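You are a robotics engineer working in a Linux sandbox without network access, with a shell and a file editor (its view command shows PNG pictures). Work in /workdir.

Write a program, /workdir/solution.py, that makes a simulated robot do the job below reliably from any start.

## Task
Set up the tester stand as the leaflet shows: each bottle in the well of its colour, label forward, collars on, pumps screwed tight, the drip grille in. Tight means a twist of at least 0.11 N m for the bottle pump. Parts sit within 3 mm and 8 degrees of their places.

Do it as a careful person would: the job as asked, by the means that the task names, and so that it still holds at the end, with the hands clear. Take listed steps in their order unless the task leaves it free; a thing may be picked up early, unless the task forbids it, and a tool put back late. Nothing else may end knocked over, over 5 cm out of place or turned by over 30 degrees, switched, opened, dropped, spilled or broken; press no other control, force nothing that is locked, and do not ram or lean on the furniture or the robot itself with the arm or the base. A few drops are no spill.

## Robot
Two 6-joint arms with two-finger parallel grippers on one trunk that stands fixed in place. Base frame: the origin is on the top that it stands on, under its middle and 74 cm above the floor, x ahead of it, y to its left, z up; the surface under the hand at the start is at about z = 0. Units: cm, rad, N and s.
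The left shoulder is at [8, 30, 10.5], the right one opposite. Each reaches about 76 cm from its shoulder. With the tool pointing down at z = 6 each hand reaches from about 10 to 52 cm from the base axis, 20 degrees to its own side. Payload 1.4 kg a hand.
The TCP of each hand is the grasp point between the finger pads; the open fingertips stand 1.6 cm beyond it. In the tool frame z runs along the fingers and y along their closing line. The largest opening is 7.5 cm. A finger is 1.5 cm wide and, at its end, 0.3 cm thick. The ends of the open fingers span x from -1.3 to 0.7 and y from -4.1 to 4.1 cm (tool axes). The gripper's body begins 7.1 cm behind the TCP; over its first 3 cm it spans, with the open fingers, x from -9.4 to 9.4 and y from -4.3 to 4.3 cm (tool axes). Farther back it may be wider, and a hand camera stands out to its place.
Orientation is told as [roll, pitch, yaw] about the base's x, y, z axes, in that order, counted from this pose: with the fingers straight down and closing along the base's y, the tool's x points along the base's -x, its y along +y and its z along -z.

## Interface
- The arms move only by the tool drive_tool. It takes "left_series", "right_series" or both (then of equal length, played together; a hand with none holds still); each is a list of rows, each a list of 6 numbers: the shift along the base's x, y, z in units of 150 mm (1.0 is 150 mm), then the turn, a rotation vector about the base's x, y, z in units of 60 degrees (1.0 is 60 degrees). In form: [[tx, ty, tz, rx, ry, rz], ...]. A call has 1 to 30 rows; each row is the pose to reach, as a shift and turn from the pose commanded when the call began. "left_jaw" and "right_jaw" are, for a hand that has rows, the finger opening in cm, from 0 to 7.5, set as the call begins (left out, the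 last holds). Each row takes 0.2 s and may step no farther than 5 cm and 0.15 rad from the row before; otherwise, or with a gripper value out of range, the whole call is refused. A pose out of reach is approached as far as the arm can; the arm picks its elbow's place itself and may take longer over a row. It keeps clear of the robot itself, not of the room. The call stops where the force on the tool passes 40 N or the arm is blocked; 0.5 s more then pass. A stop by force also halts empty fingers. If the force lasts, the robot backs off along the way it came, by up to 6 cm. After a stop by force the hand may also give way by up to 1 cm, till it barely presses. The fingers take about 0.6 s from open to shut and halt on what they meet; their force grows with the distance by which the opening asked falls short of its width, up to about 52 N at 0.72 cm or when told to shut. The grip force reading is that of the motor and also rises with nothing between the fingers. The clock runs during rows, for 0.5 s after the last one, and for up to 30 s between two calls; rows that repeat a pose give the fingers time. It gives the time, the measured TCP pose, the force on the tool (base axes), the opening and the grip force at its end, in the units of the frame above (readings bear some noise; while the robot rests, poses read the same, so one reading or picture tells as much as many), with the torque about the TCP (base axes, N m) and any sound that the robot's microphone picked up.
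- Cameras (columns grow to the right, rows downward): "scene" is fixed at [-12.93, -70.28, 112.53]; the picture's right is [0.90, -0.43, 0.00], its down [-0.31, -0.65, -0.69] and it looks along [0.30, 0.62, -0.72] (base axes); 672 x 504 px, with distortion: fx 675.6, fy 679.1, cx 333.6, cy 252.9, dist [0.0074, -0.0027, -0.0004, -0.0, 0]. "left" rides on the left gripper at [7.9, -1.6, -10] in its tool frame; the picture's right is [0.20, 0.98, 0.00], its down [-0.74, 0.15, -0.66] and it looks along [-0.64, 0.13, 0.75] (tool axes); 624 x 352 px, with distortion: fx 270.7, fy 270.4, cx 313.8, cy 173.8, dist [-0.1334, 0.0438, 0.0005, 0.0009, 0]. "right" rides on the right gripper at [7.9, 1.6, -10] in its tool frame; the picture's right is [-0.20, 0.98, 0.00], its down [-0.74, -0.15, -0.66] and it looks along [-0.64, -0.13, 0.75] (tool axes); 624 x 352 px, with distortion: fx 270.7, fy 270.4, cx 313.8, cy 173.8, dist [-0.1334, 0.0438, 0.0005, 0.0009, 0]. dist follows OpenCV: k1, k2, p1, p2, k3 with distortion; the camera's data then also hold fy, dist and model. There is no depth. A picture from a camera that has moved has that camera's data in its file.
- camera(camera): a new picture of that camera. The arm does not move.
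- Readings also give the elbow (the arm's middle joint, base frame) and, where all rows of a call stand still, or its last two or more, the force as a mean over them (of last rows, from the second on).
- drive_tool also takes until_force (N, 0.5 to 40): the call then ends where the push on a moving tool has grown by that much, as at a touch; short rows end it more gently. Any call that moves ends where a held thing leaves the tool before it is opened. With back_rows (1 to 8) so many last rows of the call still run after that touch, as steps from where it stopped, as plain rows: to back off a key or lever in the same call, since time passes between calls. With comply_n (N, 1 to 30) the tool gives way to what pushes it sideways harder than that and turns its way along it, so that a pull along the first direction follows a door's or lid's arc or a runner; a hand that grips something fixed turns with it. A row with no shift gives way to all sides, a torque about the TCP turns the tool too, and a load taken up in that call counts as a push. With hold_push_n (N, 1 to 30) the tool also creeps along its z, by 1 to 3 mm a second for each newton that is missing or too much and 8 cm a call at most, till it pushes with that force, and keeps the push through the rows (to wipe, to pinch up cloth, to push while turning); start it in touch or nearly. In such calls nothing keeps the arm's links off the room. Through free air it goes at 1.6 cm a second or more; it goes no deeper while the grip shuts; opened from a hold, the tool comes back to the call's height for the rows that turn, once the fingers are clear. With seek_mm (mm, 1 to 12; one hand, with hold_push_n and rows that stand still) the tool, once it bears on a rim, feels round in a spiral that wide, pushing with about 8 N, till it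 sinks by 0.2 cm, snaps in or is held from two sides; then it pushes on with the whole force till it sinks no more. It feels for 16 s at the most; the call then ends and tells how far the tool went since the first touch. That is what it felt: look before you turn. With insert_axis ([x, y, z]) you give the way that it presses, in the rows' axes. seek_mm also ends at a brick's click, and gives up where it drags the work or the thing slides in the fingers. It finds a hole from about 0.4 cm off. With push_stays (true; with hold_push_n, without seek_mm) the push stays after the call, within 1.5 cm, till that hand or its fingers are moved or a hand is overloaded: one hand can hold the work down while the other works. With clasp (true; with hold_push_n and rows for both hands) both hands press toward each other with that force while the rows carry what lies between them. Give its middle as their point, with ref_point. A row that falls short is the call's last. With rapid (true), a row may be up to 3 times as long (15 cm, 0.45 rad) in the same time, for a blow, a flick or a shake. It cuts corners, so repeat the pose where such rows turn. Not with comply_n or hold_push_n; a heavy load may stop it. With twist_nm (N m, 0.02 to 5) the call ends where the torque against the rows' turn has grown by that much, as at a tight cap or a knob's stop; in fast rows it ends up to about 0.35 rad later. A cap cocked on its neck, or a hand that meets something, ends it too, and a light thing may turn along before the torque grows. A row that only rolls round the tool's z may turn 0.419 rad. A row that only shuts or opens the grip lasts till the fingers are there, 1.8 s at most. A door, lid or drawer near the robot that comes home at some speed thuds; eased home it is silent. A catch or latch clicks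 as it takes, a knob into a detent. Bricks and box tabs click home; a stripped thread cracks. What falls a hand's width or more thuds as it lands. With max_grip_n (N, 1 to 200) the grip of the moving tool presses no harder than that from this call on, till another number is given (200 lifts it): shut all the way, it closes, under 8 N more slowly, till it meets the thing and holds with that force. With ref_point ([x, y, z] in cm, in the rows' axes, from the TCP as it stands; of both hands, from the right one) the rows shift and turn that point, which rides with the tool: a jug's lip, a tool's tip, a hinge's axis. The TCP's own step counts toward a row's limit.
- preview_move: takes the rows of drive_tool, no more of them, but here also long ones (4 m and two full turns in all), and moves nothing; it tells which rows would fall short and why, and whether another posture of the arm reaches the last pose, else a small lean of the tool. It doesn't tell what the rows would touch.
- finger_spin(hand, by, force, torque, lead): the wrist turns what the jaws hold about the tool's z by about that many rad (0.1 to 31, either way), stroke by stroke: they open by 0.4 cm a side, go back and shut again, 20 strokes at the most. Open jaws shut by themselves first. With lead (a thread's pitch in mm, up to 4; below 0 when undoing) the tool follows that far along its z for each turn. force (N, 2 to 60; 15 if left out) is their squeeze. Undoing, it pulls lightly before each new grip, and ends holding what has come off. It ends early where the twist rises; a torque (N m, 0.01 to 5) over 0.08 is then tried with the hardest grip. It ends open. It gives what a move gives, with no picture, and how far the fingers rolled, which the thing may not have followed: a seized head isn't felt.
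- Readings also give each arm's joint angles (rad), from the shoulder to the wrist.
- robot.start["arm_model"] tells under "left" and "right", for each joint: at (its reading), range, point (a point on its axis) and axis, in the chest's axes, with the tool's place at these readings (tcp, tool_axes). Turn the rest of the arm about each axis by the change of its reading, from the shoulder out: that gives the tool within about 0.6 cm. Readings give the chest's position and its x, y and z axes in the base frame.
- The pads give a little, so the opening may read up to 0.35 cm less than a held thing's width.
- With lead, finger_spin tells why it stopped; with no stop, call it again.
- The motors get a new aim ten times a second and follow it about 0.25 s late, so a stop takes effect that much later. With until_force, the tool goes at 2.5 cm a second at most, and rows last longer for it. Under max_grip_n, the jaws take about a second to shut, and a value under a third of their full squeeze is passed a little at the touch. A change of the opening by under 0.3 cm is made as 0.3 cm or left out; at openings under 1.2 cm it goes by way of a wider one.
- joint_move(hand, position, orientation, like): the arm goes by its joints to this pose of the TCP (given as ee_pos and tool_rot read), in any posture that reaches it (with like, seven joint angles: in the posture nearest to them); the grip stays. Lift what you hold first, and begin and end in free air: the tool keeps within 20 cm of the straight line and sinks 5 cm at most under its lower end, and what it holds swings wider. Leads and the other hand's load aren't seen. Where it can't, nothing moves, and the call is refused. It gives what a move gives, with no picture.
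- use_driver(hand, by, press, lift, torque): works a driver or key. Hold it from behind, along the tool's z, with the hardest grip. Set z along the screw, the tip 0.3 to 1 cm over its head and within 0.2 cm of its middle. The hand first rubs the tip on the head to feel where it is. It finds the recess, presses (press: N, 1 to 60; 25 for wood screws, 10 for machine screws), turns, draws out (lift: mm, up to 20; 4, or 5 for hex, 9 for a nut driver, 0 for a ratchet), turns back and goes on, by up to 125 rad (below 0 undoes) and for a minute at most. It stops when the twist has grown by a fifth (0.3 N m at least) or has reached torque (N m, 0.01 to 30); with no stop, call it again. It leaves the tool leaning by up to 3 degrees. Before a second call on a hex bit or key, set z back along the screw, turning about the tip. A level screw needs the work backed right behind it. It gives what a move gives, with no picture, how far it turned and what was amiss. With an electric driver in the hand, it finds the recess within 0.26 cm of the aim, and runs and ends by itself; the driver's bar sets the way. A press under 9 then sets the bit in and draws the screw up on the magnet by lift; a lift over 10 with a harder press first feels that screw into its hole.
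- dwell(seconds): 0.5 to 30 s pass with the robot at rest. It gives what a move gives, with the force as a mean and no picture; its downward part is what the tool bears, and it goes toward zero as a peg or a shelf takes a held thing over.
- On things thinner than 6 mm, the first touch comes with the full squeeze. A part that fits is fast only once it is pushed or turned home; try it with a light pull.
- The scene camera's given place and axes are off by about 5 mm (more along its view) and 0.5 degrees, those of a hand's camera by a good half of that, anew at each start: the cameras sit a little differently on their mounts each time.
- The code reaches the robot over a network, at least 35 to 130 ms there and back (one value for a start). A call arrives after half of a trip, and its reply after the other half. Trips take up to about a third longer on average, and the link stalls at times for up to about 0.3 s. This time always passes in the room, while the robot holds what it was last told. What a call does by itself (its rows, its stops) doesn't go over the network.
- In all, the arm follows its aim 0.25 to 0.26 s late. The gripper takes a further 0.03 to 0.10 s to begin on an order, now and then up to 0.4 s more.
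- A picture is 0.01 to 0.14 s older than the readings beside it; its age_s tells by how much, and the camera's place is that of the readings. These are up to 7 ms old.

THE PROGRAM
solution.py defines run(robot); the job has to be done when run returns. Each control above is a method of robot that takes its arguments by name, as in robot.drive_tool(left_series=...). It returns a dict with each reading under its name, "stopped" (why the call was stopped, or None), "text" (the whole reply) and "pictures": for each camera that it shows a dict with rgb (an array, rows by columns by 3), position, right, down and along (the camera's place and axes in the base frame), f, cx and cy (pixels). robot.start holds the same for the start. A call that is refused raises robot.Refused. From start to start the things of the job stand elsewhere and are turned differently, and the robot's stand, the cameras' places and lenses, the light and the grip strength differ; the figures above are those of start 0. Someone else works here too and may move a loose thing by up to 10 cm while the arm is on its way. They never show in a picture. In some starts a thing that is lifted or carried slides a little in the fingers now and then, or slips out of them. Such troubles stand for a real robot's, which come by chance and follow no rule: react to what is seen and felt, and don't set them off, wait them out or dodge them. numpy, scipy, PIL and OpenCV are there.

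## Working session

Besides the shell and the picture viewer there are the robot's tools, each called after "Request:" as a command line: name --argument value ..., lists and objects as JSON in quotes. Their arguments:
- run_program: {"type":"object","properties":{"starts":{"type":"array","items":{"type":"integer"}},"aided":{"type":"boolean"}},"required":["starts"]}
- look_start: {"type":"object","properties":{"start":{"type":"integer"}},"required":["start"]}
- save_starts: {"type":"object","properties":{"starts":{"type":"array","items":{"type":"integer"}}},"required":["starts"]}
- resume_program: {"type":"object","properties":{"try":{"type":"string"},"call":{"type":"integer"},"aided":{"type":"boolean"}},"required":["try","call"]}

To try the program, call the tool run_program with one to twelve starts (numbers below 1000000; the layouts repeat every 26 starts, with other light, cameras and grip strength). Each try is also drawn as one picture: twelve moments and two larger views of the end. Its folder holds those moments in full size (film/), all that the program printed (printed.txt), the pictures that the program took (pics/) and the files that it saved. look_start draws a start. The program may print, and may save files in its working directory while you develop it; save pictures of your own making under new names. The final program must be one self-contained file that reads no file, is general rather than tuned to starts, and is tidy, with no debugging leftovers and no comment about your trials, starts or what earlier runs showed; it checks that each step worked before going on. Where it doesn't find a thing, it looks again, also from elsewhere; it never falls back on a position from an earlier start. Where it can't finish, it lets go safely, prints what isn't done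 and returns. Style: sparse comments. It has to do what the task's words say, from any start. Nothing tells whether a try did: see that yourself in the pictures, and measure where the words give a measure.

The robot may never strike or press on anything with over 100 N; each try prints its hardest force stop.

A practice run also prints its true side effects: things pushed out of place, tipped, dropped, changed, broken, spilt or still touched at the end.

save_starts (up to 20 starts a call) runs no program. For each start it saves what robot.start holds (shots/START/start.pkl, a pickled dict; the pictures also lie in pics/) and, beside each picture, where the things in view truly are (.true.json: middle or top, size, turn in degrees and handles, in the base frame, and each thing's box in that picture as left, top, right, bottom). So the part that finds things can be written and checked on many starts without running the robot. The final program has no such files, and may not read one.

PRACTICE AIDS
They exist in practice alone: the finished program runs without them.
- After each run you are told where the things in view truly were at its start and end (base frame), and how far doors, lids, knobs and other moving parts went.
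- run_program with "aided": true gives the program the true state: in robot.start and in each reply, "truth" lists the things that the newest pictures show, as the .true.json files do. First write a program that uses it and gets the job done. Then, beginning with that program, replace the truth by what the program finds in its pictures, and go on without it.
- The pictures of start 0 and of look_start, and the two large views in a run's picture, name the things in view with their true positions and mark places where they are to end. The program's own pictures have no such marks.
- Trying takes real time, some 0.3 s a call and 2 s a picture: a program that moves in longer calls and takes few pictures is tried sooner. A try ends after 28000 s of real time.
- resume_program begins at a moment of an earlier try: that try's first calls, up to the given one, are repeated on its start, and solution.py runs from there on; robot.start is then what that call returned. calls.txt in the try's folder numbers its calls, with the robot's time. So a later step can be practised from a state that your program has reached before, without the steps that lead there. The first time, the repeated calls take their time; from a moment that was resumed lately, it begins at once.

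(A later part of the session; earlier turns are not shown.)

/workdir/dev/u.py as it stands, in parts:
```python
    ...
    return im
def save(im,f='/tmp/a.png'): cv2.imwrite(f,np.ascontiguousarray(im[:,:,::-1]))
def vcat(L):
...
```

```bash
cd /workdir/dev; cat p9.py
```

```text
# ---------------------------------------------------------------- taking things and putting them in place

# where an opening is tried for, in units of its play: along the camera's view, and across it
BESIDE = ((0, 0), (0, 0), (-1, 0), (1, 0), (-2, 0), (2, 0), (0, 1), (0, -1))


def levelled(place, axes):
    """The place, turned about the vertical so that it matches those axes best."""
    match = axes[:2, :2] @ place[:2, :2].T
    return turned(place, math.atan2(match[1, 0] - match[0, 1], np.trace(match)) * EZ, place[:3, 3])


class Hands(Planner):
    def back_off(self, arm, distance):
        """Draws the hand back along its fingers, or as nearly so as the arm can."""
        inward = unit((BASES[arm.hand] - arm.tool[:3, 3]) * (1, 1, 0))
        ways = unit(-arm.tool[:3, 2] + np.array([0 * EZ, 0.5 * EZ, 0.4 * inward, -0.4 * inward, 2 * EZ]))
        tools = shifted(arm.tool, distance * np.r_[ways, 0.6 * ways])
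        margins = arm.solve(inv(arm.error) @ tools)[1]
        arm.line(tools[np.minimum(margins, 0.01).argmax()], exact=False)

    def edge_away(self, arm):
        """Takes an arm that is hemmed in a little way toward more room."""
        room, count = self.room(arm), 200
        shifts = self.random.normal(0, 1.1, (count, 3)) + self.random.uniform(0, 3, (count, 2)) @ [EZ, -arm.tool[:3, 2]]
        leans = pose(axes=rot(self.random.normal(0, 0.07, (count, 3))))
        q, margin = arm.solve(inv(arm.error) @ shifted(arm.tool @ leans, shifts))
        gaps = np.array([room.clearance(arm.q + share * (q - arm.q), arm.balls(), 0.5) for share in np.linspace(0, 1, 6)])
        unfit = (margin < 0) | (travel(arm.q, q) > 6)
        worth = gaps[-1] + 5 * (gaps.min(0) - gaps[0]) + 3 * np.minimum(margin, 0.2) - 99 * unfit
        if worth.max() > gaps[0, 0]:
            arm.glide([q[worth.argmax()]], 0.3)

    def watch(self, arm, picture):
        """Makes sure that the load lies in the hand as it did; one that has slid badly is to be put down and retaken."""
        grip = arm.grip
        self.see_load(arm, picture)
        slid = step_between(grip, arm.grip)
        if norm(slid[:3]) > 0.8 or norm(slid[3:5]) > 0.15 or abs(slid[5]) > 0.3:
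            arm.setbacks += 2 * (norm(slid[3:5]) > 0.2 if isinstance(arm.load, Pump) else norm(slid[:3]) > 1.5)
            raise Trouble(f"the {arm.load} has slid in the fingers")

    def has_risen(self, bottle, picture, rise):
        """Whether a seated bottle and its collar are rather seen that much above their seats."""
        parts = [part for part in self.seated((Bottle, Collar)) if norm((part.pose - bottle.pose)[:2, 3]) < 2]
        spread = 0.25, 0.25, 0.15, 0.03, 0.03, 0.02
        still, risen = (sum(Fit(part.draw, shifted(part.pose, up * EZ), [picture], spread, (6, 4, 2),
                                covers=self.covers(*parts)).support for part in parts) for up in (0, rise))
        return risen > 1.2 * still + 5

    def withdraw(self, arm, shift):
        """Tells whether the load came away by that shift; a pump that has caught in its thread is lowered again."""
        for bottle in self.seated(Bottle):
            if isinstance(arm.load, Pump) and norm((arm.tool @ arm.grip)[:3, 3] - point(bottle.pose, Pump.REST * EZ)) < 1.2:
                arm.line(shifted(arm.tool, 1.3 * EZ), 4)
                if self.has_risen(bottle, self.look(arm.hand), 1.3):
                    arm.line(shifted(arm.tool, -1.5 * EZ), 3, free=False)
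                    return False
                shift = np.maximum(shift[2] - 1.3, 0) * EZ
        arm.line(shifted(arm.tool, shift), 6)
        return True

    def approach(self, move):
        """Brings the open fingers round the thing, looking at it twice on the way."""
        arm, thing = move.arm, move.thing
        self.go(arm, arm.solve(stations(thing, thing.pose @ move.grip, LIFT)[1])[0], move.opening)
        for back in (1.8, 0):
            planned = thing.pose
            if thing not in self.notice(self.look(arm.hand)) and not (thing.sure and (thing.failures > 1 or not back)):
                raise Trouble(f"the {thing} is not seen where it was")
            room, tool = self.room(arm, thing), thing.pose @ move.grip
            room.ground = self.level(thing) - 0.2
            q = arm.solve(inv(arm.error) @ tool[None])[0]
            if thing.pose[:3, 0] @ planned[:3, 0] < 0.9 and not isinstance(thing, Collar):
                raise Trouble(f"the {thing} lies otherwise than it seemed")
            if (arm.solve(tool)[1] < 0.01
                    or room.clearance(q, gripper_balls(arm.hand, move.opening), 1)[0] < -0.05 - thing.daring):
                raise Trouble(f"the {thing} can't be taken as planned")
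            arm.line(tool @ pose((0, 0, -back)), 6 if back else 3.5)
        arm.settle(tool, 0.25, weights=(1, 1, 1.5))
        if norm(point(arm.tool, PADS) - point(tool, PADS)) > 0.7:
            thing.tried += 2 * [(arm, tool)]
            self.back_off(arm, thing.BACK)
            raise Trouble(f"the {arm.hand} hand doesn't get to the {thing}")

    def release(self, arm, opening):
        back = arm.load.BACK
        arm.let_go(opening)
        self.back_off(arm, back)

    def pick(self, move):
        arm, thing = move.arm, move.thing
        thing.tried.append((arm, thing.pose @ move.grip))
        self.approach(move)
        grip = inv(arm.tool) @ thing.pose
        arm.jaws(0, thing.SQUEEZE)
        arm.load, arm.grip, arm.span, arm.sharp, arm.setbacks = thing, squeezed(thing, grip), arm.width, 0.8, 0
        arm.seized = arm.grip
        if not max(move.width - 0.45, 0.12) < arm.span < move.width + 0.45:
            self.release(arm, move.opening)
            self.doubt(thing)
            raise Trouble(f"the fingers closed to {arm.span:.1f} cm on the {thing}")
        if self.withdraw(arm, self.way_out(thing)):
            self.watch(arm, self.look(arm.hand))
        else:
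            thing.seated = True
            self.release(arm, move.opening)

    def rake(self, thing):
        """Draws a thing that no grip reaches nearer, under the tips of the shut fingers."""
        arm = min(self.arms.values(), key=lambda arm: norm(thing.centre - BASES[arm.hand]))
        thing.raked += 1
        (tool, shift), top = self.rake_for(thing, arm), thing.top
        self.go(arm, arm.solve(shifted(tool, 0.25 * shift + LIFT))[0], 0)
        self.notice(self.look(arm.hand))
        if not thing.sure or norm(thing.top - top) > 1.5:
            raise Trouble(f"the {thing} is not seen where it was")
        tool = shifted(tool, thing.top - top)
        arm.line(shifted(tool, EZ), 5, exact=False)
        shares = np.r_[np.zeros(6), np.linspace(0, 1, 22)]
        depths = np.r_[np.linspace(-0.6, 1.3, 6), np.linspace(1.5, 2.1, 3), np.full(19, 2.1)]
        self.doubt(thing)
        arm.follow(arm.solve(inv(arm.error) @ shifted(tool, np.outer(shares, shift) - np.outer(depths, EZ)))[0], free=False)
        thing.pose = shifted(thing.pose, shift)
        arm.line(shifted(arm.tool, LIFT), exact=False)

    def height(self, arm, seat):
        return (arm.tool @ arm.grip - seat)[2, 3]

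    def hover(self, arm, target, bottle, height, within):
        """Holds the load that high over its target, as the hand's camera sees both; gives the target in the base frame."""
        thing = arm.load
        on_neck = isinstance(thing, Pump) and height < 4
        lowest = (circle(1.2, 0, 4) if bottle and height < 4
                  else thing.skin[thing.skin[:, 2] < thing.skin[:, 2].min() + 0.01])
        for k in range(4):
            picture = self.look(arm.hand, bottle)
            if not on_neck:
                self.watch(arm, picture)
            seat = levelled(self.stand.pose @ target, arm.tool @ arm.grip) if bottle else self.stand.pose @ target
            tool, marks = shifted(seat, height * EZ) @ inv(arm.grip), carry(arm.grip, np.r_[lowest, [4 * EZ]])
            if arm.miss(tool, marks) < within * (1 + 0.25 * k):
                break
            arm.settle(tool, 0.7 * within, marks)
        if arm.miss(tool, marks) > 1.0:
            arm.setbacks += 1
            raise Trouble(f"the {thing} is held up over its seat")
        return seat

    def sink(self, arm, seat, height):
        """Lowers the load step by step, with a light push where it sticks; tells whether it got there."""
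        start = self.height(arm, seat)
        for level in np.linspace(start, height, 2 + int(max(start - height, 0) / 1.5))[1:]:
            for push in (0, 0.6):
                arm.line(shifted(seat, (level - push) * EZ) @ inv(arm.grip), 3, free=False)
                behind = self.height(arm, seat) - max(level, 0)
                if not 0.35 < behind < 0.95:
                    break
            if behind > 0.42:
                return False
        return True

    def pass_gate(self, arm, target, bottle, gate):
        """Takes the load through one opening; where it is held up, lifts it and tries beside."""
        along = unit(-arm.tool[:3, 0] * (1, 1, 0) + arm.tool[:3, 2] * (1, 1, 0)) @ self.stand.pose[:3, :3]
        seat = levelled(self.stand.pose @ target, arm.tool @ arm.grip) if bottle else self.stand.pose @ target
        for ahead, across in BESIDE:
            q = arm.solve(shifted(seat, 0.3 * EZ)[None] @ inv(arm.grip))[0]
            if self.room(arm, alone=True).clearance(q, gripper_balls(arm.hand, arm.width), 0.75)[0] < -0.4:
                arm.setbacks += 1
                raise Trouble(f"the hand has no room to put the {arm.load} in as it is held")
            arm.line(shifted(seat, (gate.entry + 0.5) * EZ) @ inv(arm.grip), 4)
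            offset = gate.play * (ahead * along + across * np.cross(EZ, along))
            seat = self.hover(arm, shifted(target, offset), bottle, gate.entry + 0.4, 0.5 * gate.play)
            if (self.sink(arm, seat, gate.inside)
                    or not self.withdraw(arm, (gate.entry + 0.5 - self.height(arm, seat)) * EZ)):
                return seat
        arm.setbacks += 2
        raise Trouble(f"the {arm.load} doesn't go in")

    def insert(self, arm, target, bottle):
        """Takes the load to its seat, or else straight out again."""
        thing, seat = arm.load, self.stand.pose @ target
        try:
            for gate in thing.GATES:
                seat = self.pass_gate(arm, target, bottle, gate)
            if gate.inside > thing.RELEASE + 0.2:
                self.sink(arm, seat, thing.RELEASE)
        except Trouble:
            if self.withdraw(arm, max(thing.hover - self.height(arm, seat), 0) * EZ):
                raise
        return levelled(self.stand.pose @ target, arm.tool @ arm.grip) if bottle else self.stand.pose @ target

    def put(self, move, bottle):
        """Brings the load to the move's target, a seat or a spot on the table, and lets it go there."""
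        arm, thing = move.arm, move.thing
        above = shifted(self.stand.pose @ move.target, thing.hover * EZ if move.final else LIFT)
        tilt = max(thing.tilt, angle_between(above[:3, 2], EZ), 0.2) + 0.3
        upright = (arm.grip[:3, 2], tilt) if isinstance(thing, Bottle) else None
        self.go(arm, arm.solve(above @ inv(arm.grip))[0], upright=upright)
        picture = self.look(arm.hand, bottle)
        self.watch(arm, picture)
        if move.final:
            place = self.insert(arm, move.target, bottle)
        else:
            self.notice(picture)
            place = self.stand.pose @ move.target
            if self.gaps(thing, place[None], self.standing())[0] < 0.5:
                raise Trouble(f"the spot for the {thing} is taken")
            self.sink(arm, place, -0.7)
            arm.line(shifted(arm.tool, 0.1 * EZ), 3, free=False)
        thing.pose, thing.spread, thing.tried = place, np.diag(np.square(thing.SPREAD)) / 8, []
        self.release(arm, move.opening)
        return self.look(arm.hand, bottle)
```

```bash
cd /workdir/runs/035_start2001; cat > /workdir/dev/sheet.py <<'E'
import sys,glob,cv2,numpy as np
d,lo,hi=sys.argv[1],int(sys.argv[2]),int(sys.argv[3]); k=float(sys.argv[4]) if len(sys.argv)>4 else .6
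F=[f for f in sorted(glob.glob(f'/workdir/runs/{d}/pics/*.png'),key=lambda f:int(f.split('/')[-1].split('_')[0])) if lo<=int(f.split('/')[-1].split('_')[0])<=hi and 'scene' not in f]
L=[]
for f in F:
    im=cv2.imread(f)[::-1,::-1]; im=cv2.resize(np.clip(im*1.25,0,255).astype(np.uint8),None,fx=k,fy=k,interpolation=cv2.INTER_AREA)
    cv2.putText(im,f.split('/')[-1][:-4],(3,14),0,.5,(0,255,255),1); L.append(im)
n=int(1900//L[0].shape[1])
while len(L)%n: L.append(0*L[0])
cv2.imwrite('/tmp/a.png',np.vstack([np.hstack(L[i:i+n]) for i in range(0,len(L),n)]))
E
python /workdir/dev/sheet.py 035_start2001 425 630 0.5; ls pics | head -5; cat pics/502_right.json
```

```text
000_left.json
000_left.png
000_right.json
000_right.png
000_scene.json
{"position": [23.54, 11.47, 17.13], "right": [-0.193, 0.9242, 0.3295], "down": [-0.5287, -0.3809, 0.7586], "along": [0.8266, -0.0278, 0.5621], "f": 270.7, "cx": 313.8, "cy": 173.8, "fy": 270.4, "dist": [-0.1334, 0.0438, 0.0005, 0.0009, 0], "model": "radial", "age_s": 0.048}
```

View /tmp/a.png

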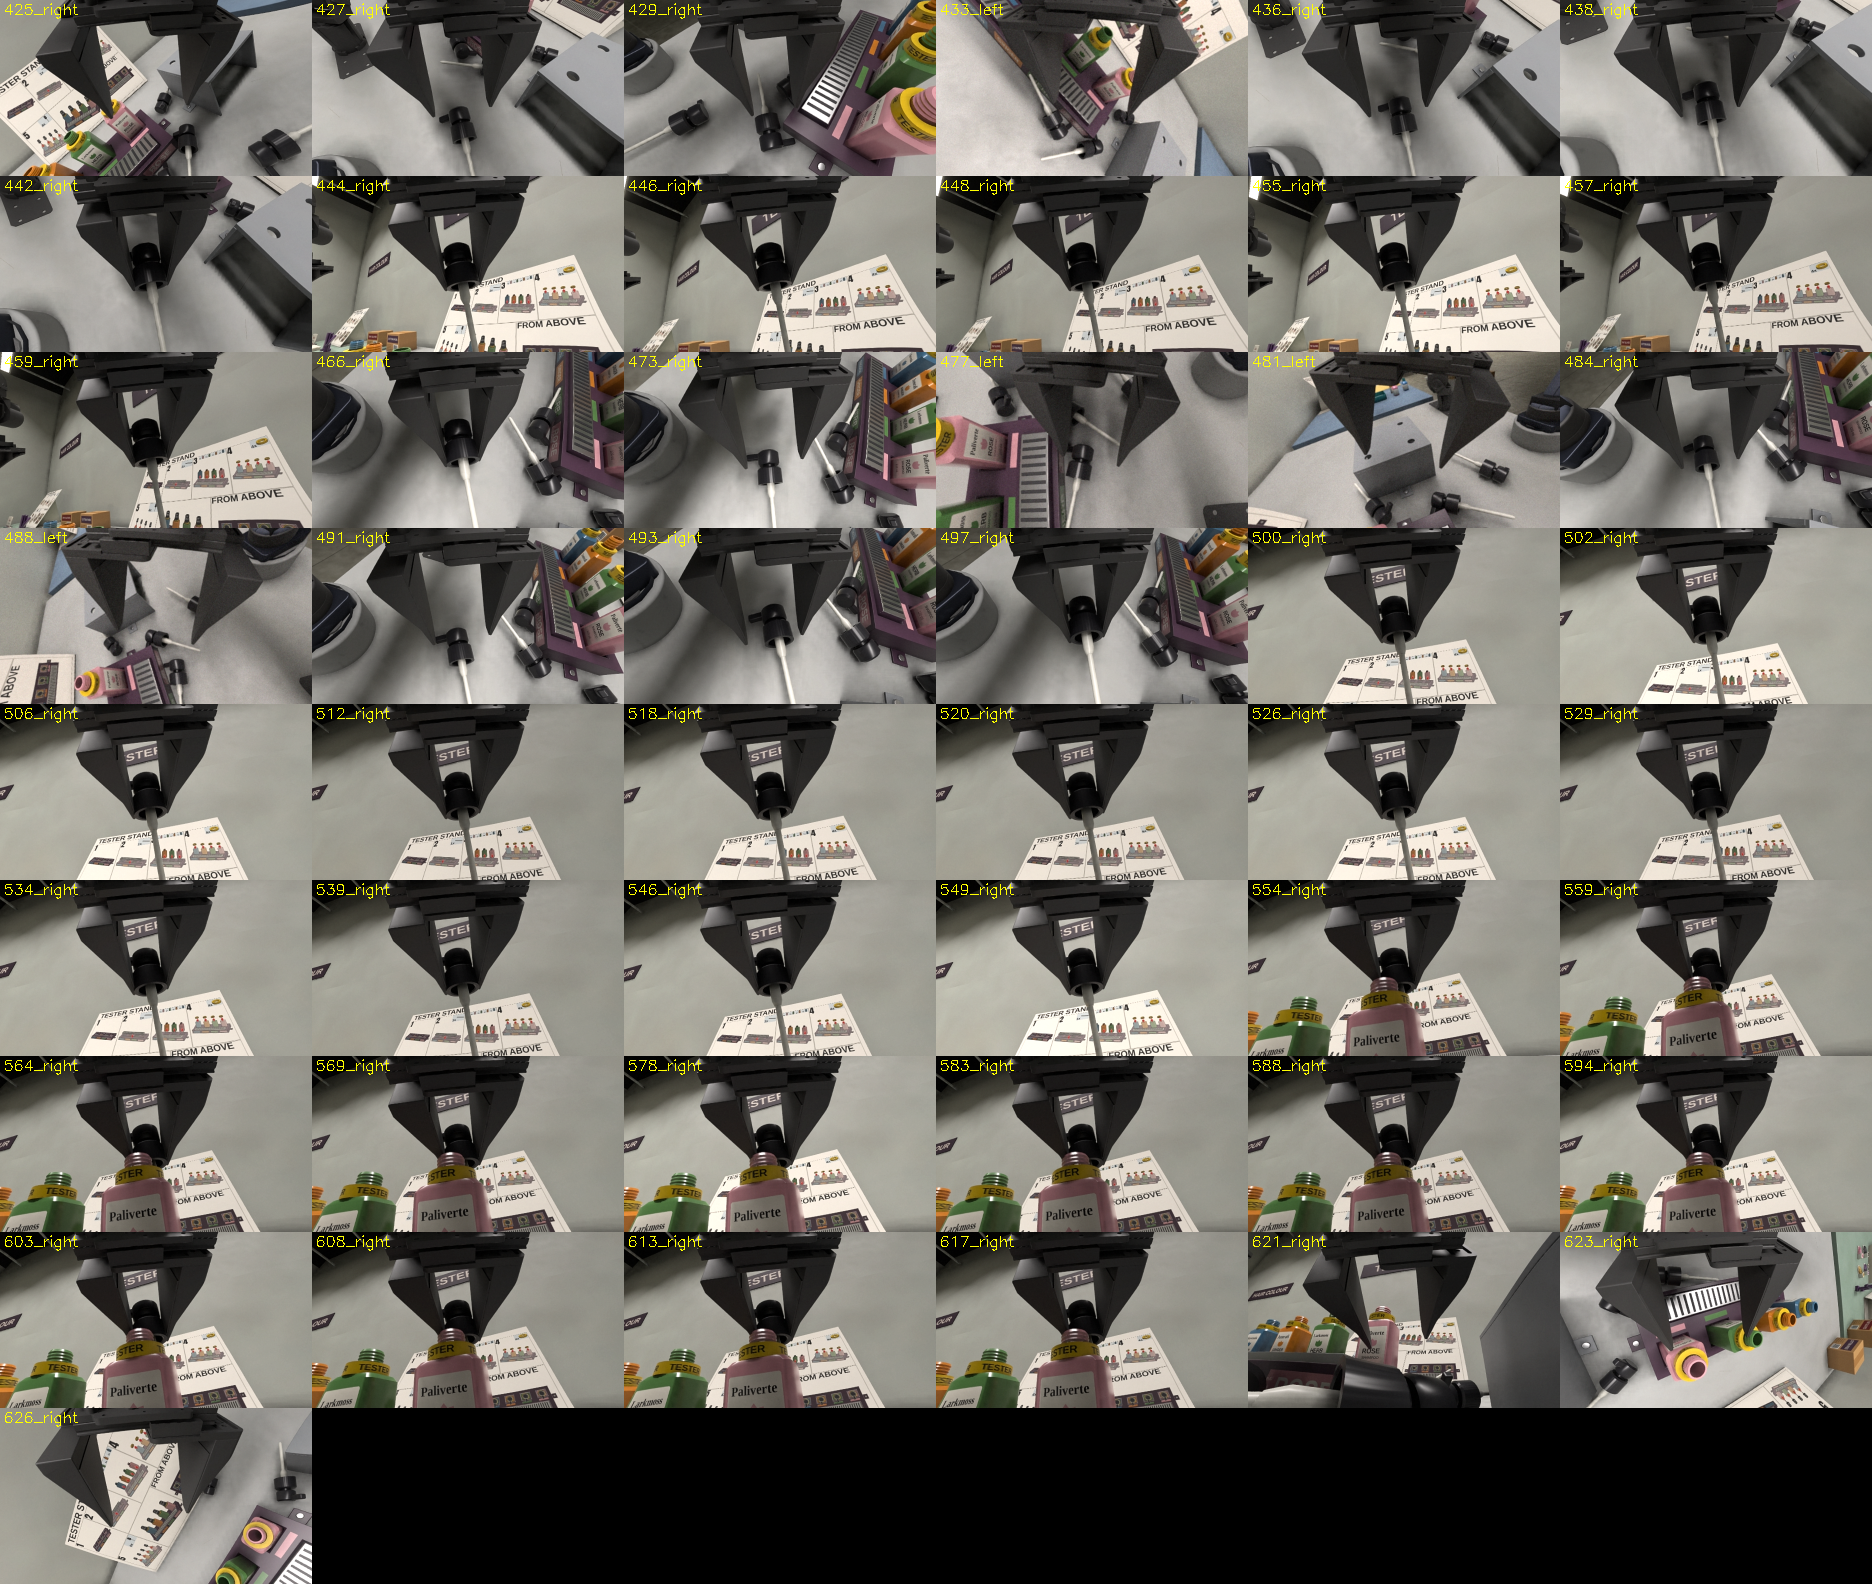

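```bash
cd /workdir/dev; sed -n '/^Gate\|^Shaft\|^# the heights/,/^class Stand/p' p2.py | head -130; sed -n '/^class Pump/,/^class [A-Z]/p' p2.py
```

```text
# the heights over the seat at which a part meets an opening and at which it is surely in, and the play that it has there
Gate = namedtuple("Gate", "entry inside play")
Grips = namedtuple("Grips", "tool width opening cost")
# a stretch of a thing, along a frame's z, that the fingers can close on from any side
Shaft = namedtuple("Shaft", "frame length width opening")
PADS = np.array([0.05, 0, 0.72])


def leaning(turns, leans):
    """Tool axes that point down, lean toward the side away from the camera and are turned about the vertical."""
    return rot(np.outer(turns, EZ)) @ TOOL_DOWN @ rot(np.outer(leans, -EY))


def pinching(axes, x, tip):
    """Tool poses with the fingertips' pads over (x, 0) and their lowest corner at the height tip."""
    position = -axes @ (0.05, 0, 1.1) + np.outer(x, EX)
    position[:, 2] = tip - (axes[:, 2] @ np.transpose([(-0.45, 0, 1.55), (0.6, 0, 1.6), (-1.3, 0, 0.3)])).min(1)
    return pose(position, axes)


def round_shaft(shaft, along, turn, lean, skew):
    """Tool poses with the pads round the shaft, their closing line that much askew."""
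    axes = leaning(turn, 0 * lean) @ rot(np.outer(skew, EX)) @ rot(np.outer(lean, -EY))
    return shaft.frame @ pose(np.outer(along, EZ) - axes @ (PADS + 0.25 * EZ), axes)


def with_openings(tool, width, cost):
    width = width + np.zeros(len(tool))
    return Grips(np.r_[tool, tool], np.r_[width, width], np.r_[width + 2.4, width + 1.1], np.r_[cost, cost + 1.5])


def joined(*grips):
    return Grips(*map(np.concatenate, zip(*grips)))


class Thing:
    """A part goes to its seat through GATES and is let go at the height RELEASE over it; the open hand stands BACK from it.

    It counts as seated if more than FAINT of its outline is then seen, at most ASTRAY beside its seat and PROUD above it.
    """

    SOLIDS, GATES, SHAFTS, MARGIN, RELEASE, BACK, SQUEEZE = (), (), (), 0.0, -0.3, 4.5, 45
    SPREAD, FINEST, FAINT, ASTRAY, PROUD = (2.0, 2.0, 0.2, 0.012, 0.012, 0.4), 99, 0.3, 0.5, 0.45

    def __init__(self, place, colour=None):
        self.pose, self.colour = place, colour
        self.spread, self.merit, self.views = np.diag(np.square(self.SPREAD)), 0.0, []
        self.sure, self.seated, self.label = False, False, 0.0
        self.failures, self.stuck, self.raked, self.hindered, self.tried = 0, 0, 0, False, []

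    def __str__(self):
        return " ".join(filter(None, (self.colour, type(self).__name__.lower())))

    def solids(self, place=None):
        return [s._replace(frame=(self.pose if place is None else place) @ s.frame) for s in self.SOLIDS]

    def variants(self, place):
        """Other poses that look much the same."""
        return []

    def odds(self, place):
        """How natural it is for the thing to rest like that."""
        return 1.0

    def rests(self):
        """The poses in which it may be put down on the origin."""
        return np.eye(4)[None]

    def laid_down(self):
        """Its pose when it is put down on the origin just as it is tilted."""
        return pose(-(self.skin @ self.pose[2, :3]).min() * EZ, self.pose[:3, :3])

    def seat_costs(self, tools):
        """How unfit each grip is for putting the thing in its seat."""
        return np.zeros(len(tools))

    @property
    def centre(self):
        return point(self.pose, self.SOLIDS[0].frame[:3, 3])

    @property
    def hover(self):
        return self.GATES[0].entry + 1.2

    @property
    def daring(self):
        """How much of the margin round the hand is given up for a thing that no grip was found for."""
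        return 0.2 * min(self.stuck, 4)

    @property
    def ready(self):
        """Whether it may go to its seat without being put down and looked at first."""
        return True

    @property
    def top(self):
        """The point on its upper side, over its centre."""
        return np.r_[self.centre[:2], corners(self.solids()[0])[:, 2].max()]

    @property
    def remote(self):
        """Whether it lies so low and far that it is better drawn nearer than taken with a makeshift grip."""
        return self.top[2] < 5 and self.raked < 5 and min(norm((self.centre - base)[:2]) for base in BASES.values()) > 59

    @property
    def tilt(self):
        return angle_between(self.pose[:3, 2], EZ)

    @cached_property
    def skin(self):
        """Points all over the thing, in its own frame."""
        points = []
        for s in self.SOLIDS:
            if s.radius:
                levels = np.linspace(-s.half[2], s.half[2], 2 + int(s.half[2]))
                local = np.concatenate([rim(*s.half[:2], s.radius, z, 8 if s.radius > 0.5 else 2) for z in levels])
            else:
                local = grid(*[np.linspace(-h, h, 2 + int(h / 1.2)) for h in s.half])
            points.append(carry(s.frame, local))
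        return np.concatenate(points)


class Stand(Thing):
class Pump(Thing):
    """Its origin is under the cap, with the head toward +z and the spout toward +x."""

    TIP, REST, GATES = -7.1, 10.5, (Gate(8.0, 4.8, 0.6), Gate(0.9, -0.2, 0.22))
    THREAD, wound, tight, begun_anew = 730 * DEG, 0.0, False, False
    SHAFTS = (Shaft(pose(0.6 * EZ), 2.9, 3.04, 4.3), Shaft(pose(-6.2 * EZ), 4.0, 0.44, 2.1),
              Shaft(hinge(1, PI / 2, (1.9, 0, 3.72)), 0.7, 0.73, 2.0))
    SPREAD, FAINT, ASTRAY, PROUD = (1.2, 1.2, 0.6, 0.14, 0.14, 0.14), 0.43, 1.1, 1.4
    SOLIDS = (drum(1.52, 0, 1.85), drum(1.35, 1.85, 4.25), block(0.375, 0.36, 1.05, 2.95, at=hinge(1, PI / 2, 3.725 * EZ)),
              drum(0.42, -1.6, 0), drum(0.22, TIP, -1.6))
    CAP = np.r_[circle(1.54, 0), circle(1.54, 1.85)]
    HEAD = np.r_[circle(1.35, 2.45), circle(1.35, 3.9), circle(1.05, 4.25)]
    SPOUT = grid([1.2, 2.95], [-0.36, 0.36], [3.35, 4.1])
    HOUSING = np.r_[circle(0.42, 0, 12), circle(0.42, -1.2, 12), circle(0.22, -1.8, 12)]
    TUBE = np.r_[circle(0.22, -2, 12), circle(0.22, TIP + 0.4, 12), circle(0.15, TIP, 12)]

    def draw(self, edges):
        edges.outline(self.CAP, "ink", 0.25, behind=[self.HEAD, self.HOUSING, self.SPOUT])
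        edges.outline(self.HEAD, "ink", 0.25, behind=[self.CAP, self.SPOUT])
        edges.outline(self.SPOUT, "ink", 0.2, behind=[self.HEAD, self.CAP])
        if not self.seated:
            paint = "pale" if abs(self.pose[2, 2]) < 0.62 else "grey"
            edges.outline(self.TUBE, paint, 0.3, behind=[self.CAP, self.HEAD, self.HOUSING])
            edges.outline(self.HOUSING, paint, 0.2, behind=[self.CAP, self.HEAD, self.TUBE])
            if unit(edges.eye)[2] < -0.25 and norm(edges.eye) < 25:
                edges.outline(circle(1.2, 0), "shade", 0.25, behind=[self.HOUSING])

    def variants(self, place):
        return [place @ flat(0, 0, roll) for roll in np.arange(1, 7) * 2 * PI / 7]

    def odds(self, place):
        level = math.exp(-0.5 * ((place[2, 3] - 1.65) / 0.5) ** 2 - 0.5 * ((place[2, 2] + 0.06) / 0.12) ** 2)
        spout = point(place, (2.95, 0, 3.7))[2] - min(place[2, 3] - 1.55, 0)
        return 0.6 if place[2, 2] < -0.9 else (0.82 + 0.18 * level) * np.interp(spout, (-0.9, -0.2), (0.6, 1))

    @property
    def lying(self):
        return abs(self.pose[2, 2]) < 0.88

    def rests(self):
        turns = np.arange(12) if not self.lying else np.arange(-2, 3) if self.stuck else np.zeros(1)
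        rolls = math.atan2(self.pose[2, 1], self.pose[2, 0]) + turns * PI / 6
        axes = rot(-93 * DEG * EY) @ rot(np.outer(-rolls, EZ))
        heights = np.maximum(-(axes[:, 2] @ self.skin.T).min(1), 1.55)
        return pose(np.outer(heights, EZ) + axes @ (0, 0, 1.4) * (1, 1, 0), axes)

    def grips(self):
        """By the cap; a pump that stands on its head can also be taken by its tube, to be laid down."""
        lying = self.lying
        level = math.atan2(self.pose[2, 1], self.pose[2, 0]) * (lying or self.tilt < 0.5)

        def across(rolls, leans, heights):
            side, roll, lean, z = grid([0, PI], np.array(rolls) * DEG, np.array(leans) * DEG, heights).T
            axes = leaning(level + side + roll, lean)
            keep = (axes[:, :2, 2] @ self.pose[2, :2] < 0) | (not lying)
            return pose(np.outer(z, EZ) - axes @ PADS, axes)[keep], roll[keep], lean[keep]

        tool, roll, lean = across(np.arange(-2, 3) * 10 if lying else np.arange(-4, 5) * 20,
                                  [-102, -90, -78, -64, 46, 55, 64, 73, 82, 91, 102], [0.95])
        end_on = (lean < 0) * np.maximum(1.5, 12 * (lean + 1.65))
        grips = with_openings(tool, 3.04, 14 * roll ** 2 * lying + end_on + 0.5 * (np.abs(lean) - 1.2) ** 2)
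        gaps = self.spout_gaps(grips.tool, grips.width)
        grips = grips._replace(cost=grips.cost + 5 * np.maximum(0.6 - gaps, 0))
        grips = Grips(*(column[gaps > 0.33] for column in grips))
        if lying or self.tilt < 0.5:
            return grips
        tool, roll, lean = across(np.arange(-4, 5) * 20, [-135, -120, 105, 120, 135], [-3.7, -5.6])
        thin = np.full(len(tool), 0.44)
        tube = tool @ pose(-0.2 * EZ), thin, thin + 1.8, 5 + 4 * roll ** 2 - 0.3 * tool[:, 2, 3]
        return joined(grips, tube)

    def seat_costs(self, tools):
        """Held by its tube or spout it can't be put in, and only badly unless the camera sees the tube from the side."""
        x, _, z = point(tools, PADS).T
        return np.where((z < -0.5) | (x > 1.4), np.inf, np.interp(-tools[:, 2, 0], (0.89, 0.95), (9, 0)))

    def spout_gaps(self, tools, width):
        """How far the spout is from the fingers' way when they close to that width; tools are in the pump's frame."""
        x, y, z = carry(inv(tools), grid(np.linspace(1.3, 2.95, 8), [-0.36, 0.36], [3.35, 4.1])).T
        return np.max([width / 2 + 0.25 - np.abs(y), x - 0.8, z - 1.6, 0.78 * (0.81 * z - 1.56 - x)], 0).min(0)


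# ---------------------------------------------------------------- the robot's shape

FINGER = np.array([(0.46, 0, 1.6), (0.745, 0.19, 1.35), (0.79, 0.656, -1.41), (0.86, 1.92, -4.6),
                   (-0.47, -0.04, 1.25), (-1.56, -0.05, 0.0), (-3.99, 0.06, -3.0)])
# along a finger: z, its far and near edges in x, its thickness, and the number of balls across it
FINGER_CUTS = ((1.45, -0.5, 0.65, 0.3, 3), (0.8, -1.0, 0.75, 0.36, 3), (0.0, -1.6, 0.8, 0.48, 4),
               (-0.9, -2.3, 0.8, 0.62, 4), (-1.9, -3.1, 0.8, 0.9, 4), (-3.1, -4.1, 0.85, 1.35, 4),
               (-4.5, -5.2, 0.9, 1.9, 4), (-6.0, -7.5, 0.9, 2.4, 4))
LINK_BALLS = {1: [(0, 0, z, 4.2) for z in (8, 14, 20)],
              2: [(3, 0, 3, 6.5)] + [(x, 0, 6, 3.6) for x in (10, 15, 20, 24)],
              3: [(0, 0, 0, 4.5), (7.4, 0, 7, 4), (7.4, 0, 3, 3.6)],
              5: [(0, 0, 0, 3.4), (4, 0, 0, 3.4)]}


def draw_fingers(edges, width):
    for side in (-1, 1):
        ends = (FINGER + (0, width / 2, 0)) * (1, side, 1)
        for i, j in ((0, 1), (1, 2), (2, 3), (4, 5), (5, 6)):
            z = (ends[i, 2] + ends[j, 2]) / 2
            inner = (-0.3, side * (width / 2 + 0.15), z - 0.5) if i < 4 else (0.7, side * (width / 2 + 0.2), z)
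            edges.line(ends[i], ends[j], np.array(inner), "dark", 0.15 if i in (0, 1, 4) else 0.3)


def finger_clouds(width):
    tip = [(0.5, 0, 1.65), (0.8, 0.25, 1.45), (-0.4, 0, 1.5), (-0.4, 0.25, 1.45),
           (0.8, 0, -1.4), (0.8, 0.7, -1.4), (-2.7, 0, -1.4), (-2.7, 0.7, -1.4)]
    root = tip[4:] + [(0.9, 0, -7), (0.9, 2.5, -5.6), (0.9, 2.5, -7), (-7.2, 0, -7), (-7.2, 2.5, -7)]
    return [(np.array(piece) + (0, width / 2, 0)) * (1, side, 1) for piece in (tip, root) for side in (-1, 1)]


def finger_balls(width):
    """Balls (x, y, z, radius) that fill the fingers, in the tool's frame."""
    return np.array([(x, side * (width + thick) / 2, z, thick / 2) for side in (-1, 1)
                     for z, far, near, thick, count in FINGER_CUTS
                     for x in np.linspace(far + thick / 2, near - thick / 2, count)])


def gripper_balls(hand, width):
    balls = [(x, y, -8.4, 1.7) for x in (-7.9, -5.4, -3, -0.6) for y in (-2.9, 0, 2.9)]
    aside = -1.7 if hand == "left" else 1.7
    balls += [(x, aside * x / 8.6, -11.8, 1.2) for x in (1, 3.5, 6)] + [(8.6, aside, -10.9, 2.0)]
    edges = [(-8.8, y, -7.7, 0.7) for y in np.linspace(-3.6, 3.6, 5)]
    edges += [(-7.5, side * (width / 2 + y), -6.1, 0.6) for side in (-1, 1) for y in (0.6, 1.8)]
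    return np.r_[edges, finger_balls(width), balls]


def moved_balls(frames, balls):
    balls = np.asarray(balls, float)
    centres = carry(frames, balls[:, :3])
    return np.concatenate([centres, np.broadcast_to(balls[:, 3:], centres.shape[:-1] + (1,))], -1)


def arm_balls(hand, q, at_tool):
    frames = links(hand, q)
    return np.concatenate([moved_balls(frames[k], balls) for k, balls in (*LINK_BALLS.items(), (6, at_tool))], -2)
```

```bash
cd /workdir/dev; sed -n '1,75p' p8.py; sed -n '/def first_move/,$p' p8.py; sed -n '/^class Arm/,$p' p4.py
```

```text
# ---------------------------------------------------------------- planning moves

# grip is the tool's pose in the thing's frame, target the thing's pose in the stand's frame
Move = namedtuple("Move", "cost thing arm grip opening width target final")
LIFT, HOP, RAKE = 3.5 * EZ, 3.0, 12.0
# things are put down only well within the table's edges: this part of it, in the stand's frame
WORKPLACE = np.array([(-48, -31), (46, 24)])


def outward(arm, thing):
    return math.atan2(*(thing.centre - BASES[arm.hand])[1::-1])


def stations(thing, tools, rise):
    """The tool at the thing, backed off it, and lifting it."""
    return np.array([tools, tools @ pose((0, 0, -thing.BACK)), shifted(tools, rise)])


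def reach(arm, thing, tools, rise):
    """The postures at the stations, and what it costs to be so near the joints' ends."""
    q, margin = arm.solve(stations(thing, tools, rise))
    margin = np.where(np.abs(q - q[0]).max((0, -1)) < 1.0, margin.min(0), -1)
    cost = 0.12 / np.maximum(margin, 0.01) + 0.3 * np.maximum(np.abs(q[0, ..., 4]) - 0.9, 0)
    return q, np.where(margin > 0.05, cost, np.inf)


def tightness(room, q, opening, leeway):
    """What it costs to have so little room at the stations, and something between the camera and the fingers."""
    balls, gap = gripper_balls(room.hand, opening), np.full(q.shape[1], FAR)
    for postures in (q[0], q[1], (q[0] + q[1]) / 2, q[2], (q[0] + q[2]) / 2):
        free = gap > 0.1
        gap[free] = np.minimum(gap[free], room.clearance(postures[free], balls, 0.75) + leeway[free])
    sight = np.linspace(balls[-1] * (1, 1, 1, 0.5), (0, 0, 4.5, 0), 8)[1:-2]
    blind = room.gaps(moved_balls(forward(room.hand, q[1]), sight)) < 0
    return np.where(gap > 0.1, 0.8 / np.clip(gap, 0.1, 1.5) - 0.53 + 3 * blind, np.inf)


def chain_costs(costs, stops, taking, lying, holding):
    """The least costs, from given ones on, of having a thing lie at each place and of having it in each hold."""
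    for _ in range(3):
        holding = np.minimum(holding, (lying[:, None] + costs).min(0) + taking)
        lying = np.minimum(lying, (holding + costs).min(1) + stops)
    return lying, holding


class Planner(Lookout):
    """Chooses arms and grips, and spots on the table where a thing is put down to be taken anew."""

    def holder(self, thing):
        return next((arm for arm in self.arms.values() if arm.load is thing), None)

    def spots(self, thing, count):
        """Free places on the bare table, and what each costs for being near other things."""
        cells = self.cells[self.random.integers(len(self.cells), size=6 * count)]
        cells = cells + self.random.uniform(-1.7, 1.7, cells.shape)
        holder = self.holder(thing)
        rests = np.r_[thing.rests(), [thing.laid_down()]] if holder and holder.setbacks > 5 else thing.rests()
        rests = self.random.choice(rests, len(cells))
        places = hinge(2, self.random.uniform(-PI, PI, len(cells)), cells * (1, 1, 0)) @ rests
        points = carry(places, thing.skin[::1 + len(thing.skin) // 16])
        local = carry(inv(self.stand.pose), points)[..., :2]
        out = np.array([norm(points[..., :2] - base[:2]) for base in (*BASES.values(), MAST[0])])
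        reaches = out[:2].mean(2).min(0)
        keep = np.flatnonzero(self.is_bare(points).all(1) & (out.min((0, 2)) > 11) & (reaches < 54)
                              & ((local > WORKPLACE[0]) & (local < WORKPLACE[1])).all((1, 2)))[:3 * count]
        gaps = self.gaps(thing, places[keep], self.standing(thing))
        costs = 0.8 * (FAR - gaps) + 0.15 * np.maximum(reaches[keep] - 42, 0)
        for other in self.loose(thing):
            costs += 4 * other.hindered * (norm(places[keep, :3, 3] - other.centre) < 19)
        if holder and holder.setbacks > 2:
            costs += 0.2 * norm(places[keep, :2, 3] - holder.tool[:2, 3])
        return places[keep][gaps > 1.2][:count], costs[gaps > 1.2][:count]

    def first_move(self, thing, grips, seats, spots, spot_costs, aside):
        """The first move of the cheapest chain to a seat; room for the hand is checked only where a good chain needs it."""
        holder, arms = self.holder(thing), list(self.arms.values())
        if holder:
            grips = joined(with_openings(inv(holder.grip)[None], holder.width, np.zeros(1)), grips)
        places, count = np.r_[[thing.pose], seats, spots], len(grips.cost)
        sizes = 1, len(seats), len(spots)
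        rises = np.repeat([self.way_out(thing), thing.hover * EZ, LIFT], sizes, 0)[:, None]
        tools = shifted(places, np.outer(np.repeat([0, 0.3, 0], sizes), EZ))[:, None] @ grips.tool
        q, costs = zip(*(reach(arm, thing, tools, rises) for arm in arms))
        q, costs = np.concatenate(q, 2), np.concatenate(costs, 1)
        costs[1:1 + len(seats)] += np.tile(thing.seat_costs(grips.tool), 2)
        repeats = np.zeros((2, count))
        for arm, tool in thing.tried:
            repeats[arms.index(arm)] += np.exp(-norm(displacement(tool, tools[0]) / np.repeat([3, 0.4], 3)) ** 2)
        costs[0] += np.where((repeats < 2.3) & ~self.catches(thing, grips), 4 * repeats, np.inf).ravel()
        rooms = [self.room(arm, thing, alone=True) for arm in arms]
        taking = np.tile(HOP + grips.cost, 2)
        stops = np.r_[np.inf, np.full(len(seats), np.inf), spot_costs]
        start, held = np.repeat([np.inf if holder else 0, np.inf, np.inf], sizes), np.full(2 * count, np.inf)
        if holder:
            held[arms.index(holder) * count + np.arange(2)] = grips.cost[:2]
        ends = np.repeat([np.inf, 0, 20 if aside else np.inf], sizes)
        known = np.isinf(costs)
        for _ in range(60):
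            before, into = chain_costs(costs, stops, taking, start, held)
            after, onward = chain_costs(costs, stops, taking, ends, np.full(2 * count, np.inf))
            after[1:1 + len(seats)] = np.inf if aside else 0
            first = held if holder else costs[0] + taking
            totals = first + costs + after[:, None]
            i, j = np.unravel_index(totals.argmin(), totals.shape)
            if np.isinf(totals[i, j]):
                return None
            through = costs + np.minimum(before[:, None] + onward, into + after[:, None])
            through[0, j] = through[i, j] = 0
            through[known] = np.inf
            if through.min() > totals[i, j] + 1e-6 or (known[[0, i], j].all() and i <= len(seats)):
                break
            cheapest = np.argsort(through, axis=None)[:min(150, np.isfinite(through).sum())]
            rows, holds = np.unravel_index(cheapest, costs.shape)
            known[rows, holds] = True
            for side, opening in set(zip(holds // count, grips.opening[holds % count])):
                own = (holds // count == side) & (grips.opening[holds % count] == opening)
                for level, daring, part in ((self.level(thing), thing.daring, own & (rows == 0)),
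                                            (0.0, 0.0, own & (rows > 0))):
                    rooms[side].ground = level
                    costs[rows[part], holds[part]] += tightness(rooms[side], q[:, rows[part], holds[part]], opening,
                                                                daring + 0.35 * np.isfinite(held[holds[part]]))
        else:
            return None
        grip = [column[j % count] for column in (grips.tool, grips.opening, grips.width)]
        return Move(totals[i, j], thing, arms[j // count], *grip, inv(self.stand.pose) @ places[i], i <= len(seats))

    def level(self, thing):
        """The table's height as the pictures of a thing on it give it."""
        return min(carry(thing.pose, thing.skin)[:, 2].min(), 0.0)

    def way_out(self, thing):
        """The shift that brings the thing free: upward, or sideways from under the rack."""
        if isinstance(thing, Pump) and thing.tilt < 0.5 and thing.pose[2, 3] > 6:
            return thing.hover * EZ
        inward = min(((base - thing.centre) * (1, 1, 0) for base in BASES.values()), key=norm)
        lift = LIFT + unit(inward) * np.clip(0.2 * (norm(inward) - 60), 0, 1.2)
        if self.gaps(thing, shifted(thing.pose, lift)[None], self.fixtures)[0] > -0.7:
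            return lift
        shifts = np.concatenate([circle(radius, 0.5, 24) for radius in range(2, 12)])
        places = shifted(thing.pose, shifts)
        gaps = (np.minimum(self.gaps(thing, places, self.fixtures), 0.7)
                + np.minimum(self.gaps(thing, places, self.standing(thing)), 0))
        return shifts[np.argmax(gaps - 0.1 * norm(shifts))]

    def brushed(self, move, margin):
        """The loose things that the arm comes so near to at the ends of a move."""
        thing, hand = move.thing, move.arm.hand
        tools = np.r_[stations(thing, thing.pose @ move.grip, self.way_out(thing)),
                      [self.stand.pose @ move.target @ move.grip]]
        balls = arm_balls(hand, move.arm.solve(tools[:3 + move.final])[0], gripper_balls(hand, move.opening))
        return [other for other in self.loose(thing) if Room(hand, [other], []).gaps(balls).min() < margin]

    def plan(self, thing, seats, aside=False):
        """A move that brings the thing to one of the seats or nearer to it; aside, only to a spot where it can wait."""
        others = self.loose(thing)
        if not aside:
            seats = seats[self.gaps(thing, seats, others) > 0.25]
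        if not len(seats):
            return None
        grips, holder = thing.grips(), self.holder(thing)
        move = None if aside else self.first_move(thing, grips, seats, seats[:0], [], aside)
        for last in (False, True):
            if last and not move and not holder and thing.failures and thing.SHAFTS and not thing.remote:
                grips = joined(grips, *(self.odd_grips(thing, arm, shaft) for arm in self.arms.values()
                                        for shaft in thing.SHAFTS))
                aside = True
            if move is None or (move.final and move.cost > (6 if holder else 6 + HOP)):
                move = self.first_move(thing, grips, seats, *self.spots(thing, 110000 // len(grips.cost)), aside) or move
        if move and not holder:
            covered = self.gaps(thing, shifted(thing.pose, np.outer([1.0, 2.0, 3.0], EZ)), others).min() < -0.1
            move = move._replace(cost=move.cost + 6 * covered + 2 * thing.failures)
        return move
class Arm:
    """Joint angles are true ones unless they are called readings; the aim is what the motors are reckoned to be told."""

    def __init__(self, robot, hand, calibration):
        self.robot, self.hand, self.calibration = robot, hand, calibration
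        self.read(robot.start)
        self.aim, self.lost, self.sharp, self.setbacks = self.reading.copy(), True, 1.0, 0
        self.load, self.grip, self.seized, self.span = None, np.eye(4), np.eye(4), 0.0
        self.error, self.parked = np.eye(4), False

    def read(self, reply):
        self.reply, hand = reply, self.hand
        axes = Rotation.from_euler("xyz", reply[hand + "_tool_rot"]).as_matrix() @ TOOL_DOWN
        self.shown = pose(reply[hand + "_ee_pos"], axes)
        self.reading = inverse(hand, self.shown)[0]
        joints = joints_read(hand, reply[hand + "_joint angles"])
        if np.abs(self.reading - joints).max() > 0.02:
            self.reading = joints
        self.width, self.force = reply[hand + "_gripper_width"], norm(reply[hand + "_contact_force"])

    @property
    def zeros(self):
        return self.calibration.zeros(self.hand)

    @property
    def q(self):
        return self.reading + self.zeros

    @property
    def tool(self):
        return self.error @ forward(self.hand, self.q)

    def solve(self, tools):
        return inverse(self.hand, tools, self.zeros)

    def balls(self, width=None):
        balls = gripper_balls(self.hand, self.width if width is None else width)
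        if self.load is None:
            return balls
        return np.r_[balls, np.c_[carry(self.grip, self.load.skin), np.zeros(len(self.load.skin))]]

    def friction(self, q):
        """How far each joint stays behind its aim; the shoulder's share grows with the weight that it bears."""
        frames = links(self.hand, q)
        lever = sum(share * norm(frames[k][..., :2, 3] - BASES[self.hand][:2])
                    for k, share in ((2, 0.18), (3, 0.36), (5, 0.36), (6, 0.1)))
        out = np.tile([0.0055, 0, 0.014, 0.0125, 0.0145, 0.012], (len(q), 1))
        out[:, 1] = 0.0008 * np.maximum(lever - 4, 6)
        return out

    def send(self, aims, jaw=None, **options):
        aims = list(np.clip(aims, LOWER + 0.003, UPPER - 0.003))
        chain, k = [self.aim] + aims, 0
        while k < len(chain) - 1:
            step = displacement(*forward(self.hand, chain[k:k + 2]))
            if norm(step[:3]) > 4.9 or norm(step[3:]) > 0.147:
                chain.insert(k + 1, (chain[k] + chain[k + 1]) / 2)
            else:
                k += 1
        if jaw is not None:
            options[self.hand + "_jaw"] = float(np.clip(jaw, 0, 7.5))
        for part in np.array_split(chain[1:], (len(chain) + 28) // 30):
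            rows = displacement(forward(self.hand, self.aim), forward(self.hand, part)) / np.repeat([15, PI / 3], 3)
            self.read(self.robot.drive_tool(**{self.hand + "_series": rows.tolist()}, **options))
            self.aim = part[-1]
            if self.reply["stopped"]:
                self.aim, self.lost = self.reading.copy(), True
                return self.reply["stopped"]
        return None

    def lead(self, path):
        """The aims for a path of postures: past each by what the joints' friction takes."""
        path = np.array(path) - self.zeros
        senses, sense = [], np.zeros(6)
        for step in np.diff(np.r_[[self.reading], path], axis=0):
            sense = np.where(np.abs(step) > 0.0012 / min(len(path), 4), np.sign(step), sense)
            senses.append(sense)
        return path + self.friction(path) * np.array(senses), sense

    def follow(self, path, free=True, **options):
        """Drives through postures, one a row; in free air, where it ends tells what the aim truly is."""
        aims, sense = self.lead(path)
        stopped = self.send(np.r_[aims, aims[-1:]], **options)
        if stopped:
            raise Trouble(f"the {self.hand} arm was stopped: {stopped}")
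        if free and self.force < 16:
            lag, friction = self.aim - self.reading, self.friction(self.reading[None])[0]
            short = np.where(sense != 0, lag - friction * sense, lag - np.clip(lag, -friction, friction))
            self.aim = self.aim - short * np.where(self.lost | (np.abs(short) > 0.011), 0.9, 0.45)
            self.lost = False

    def glide(self, postures, pace=1.0, **options):
        path = [self.q]
        for q in postures:
            tools = forward(self.hand, path[-1] + (q - path[-1]) * np.linspace(0, 1, 9)[:, None])
            steps = displacement(tools[:-1], tools[1:])
            rows = 8 * max(norm(steps[:, :3]).max() / 4.6, norm(steps[:, 3:]).max() / 0.138)
            rows = max(rows, np.abs(q - path[-1]).max() / 0.2) / pace
            path += list(np.linspace(path[-1], q, 2 + int(rows))[1:]) + [q]
        self.follow(path[1:-1], **options)

    def line(self, tool, speed=8.0, exact=True, **options):
        """Drives straight to a pose of the tool, at that many cm a second; unless exact, joints may stop at their ends."""
        step = displacement(self.tool, tool)
        rows = 1 + int(5 * max(norm(step[:3]), 20 * norm(step[3:])) / speed)
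        path, margin = self.solve(inv(self.error) @ blend(self.tool, tool, np.arange(1, rows + 1) / rows))
        if exact and margin.min() < -0.03:
            raise Trouble(f"the {self.hand} arm can't reach so far")
        self.follow(path, **options)

    def miss(self, tool, marks, weights=(1, 1, 0.4)):
        """How far the worst of some points of the tool is from where that pose has it."""
        return norm((carry(self.tool, marks) - carry(tool, marks)) * weights).max()

    def settle(self, tool, within, marks=np.outer([-3, 1], EZ), weights=(1, 1, 0.4)):
        for _ in range(4):
            if self.miss(tool, marks, weights) < within or self.force > 16:
                break
            self.line(tool)

    def jaws(self, width, force=200):
        if self.send([self.aim], width, max_grip_n=force):
            raise Trouble(f"the {self.hand} fingers were stopped")

    def let_go(self, width):
        self.load = None
        if self.send([self.aim], width, max_grip_n=200):
            self.jaws(width)
        self.aim, self.lost = self.reading.copy(), True
```

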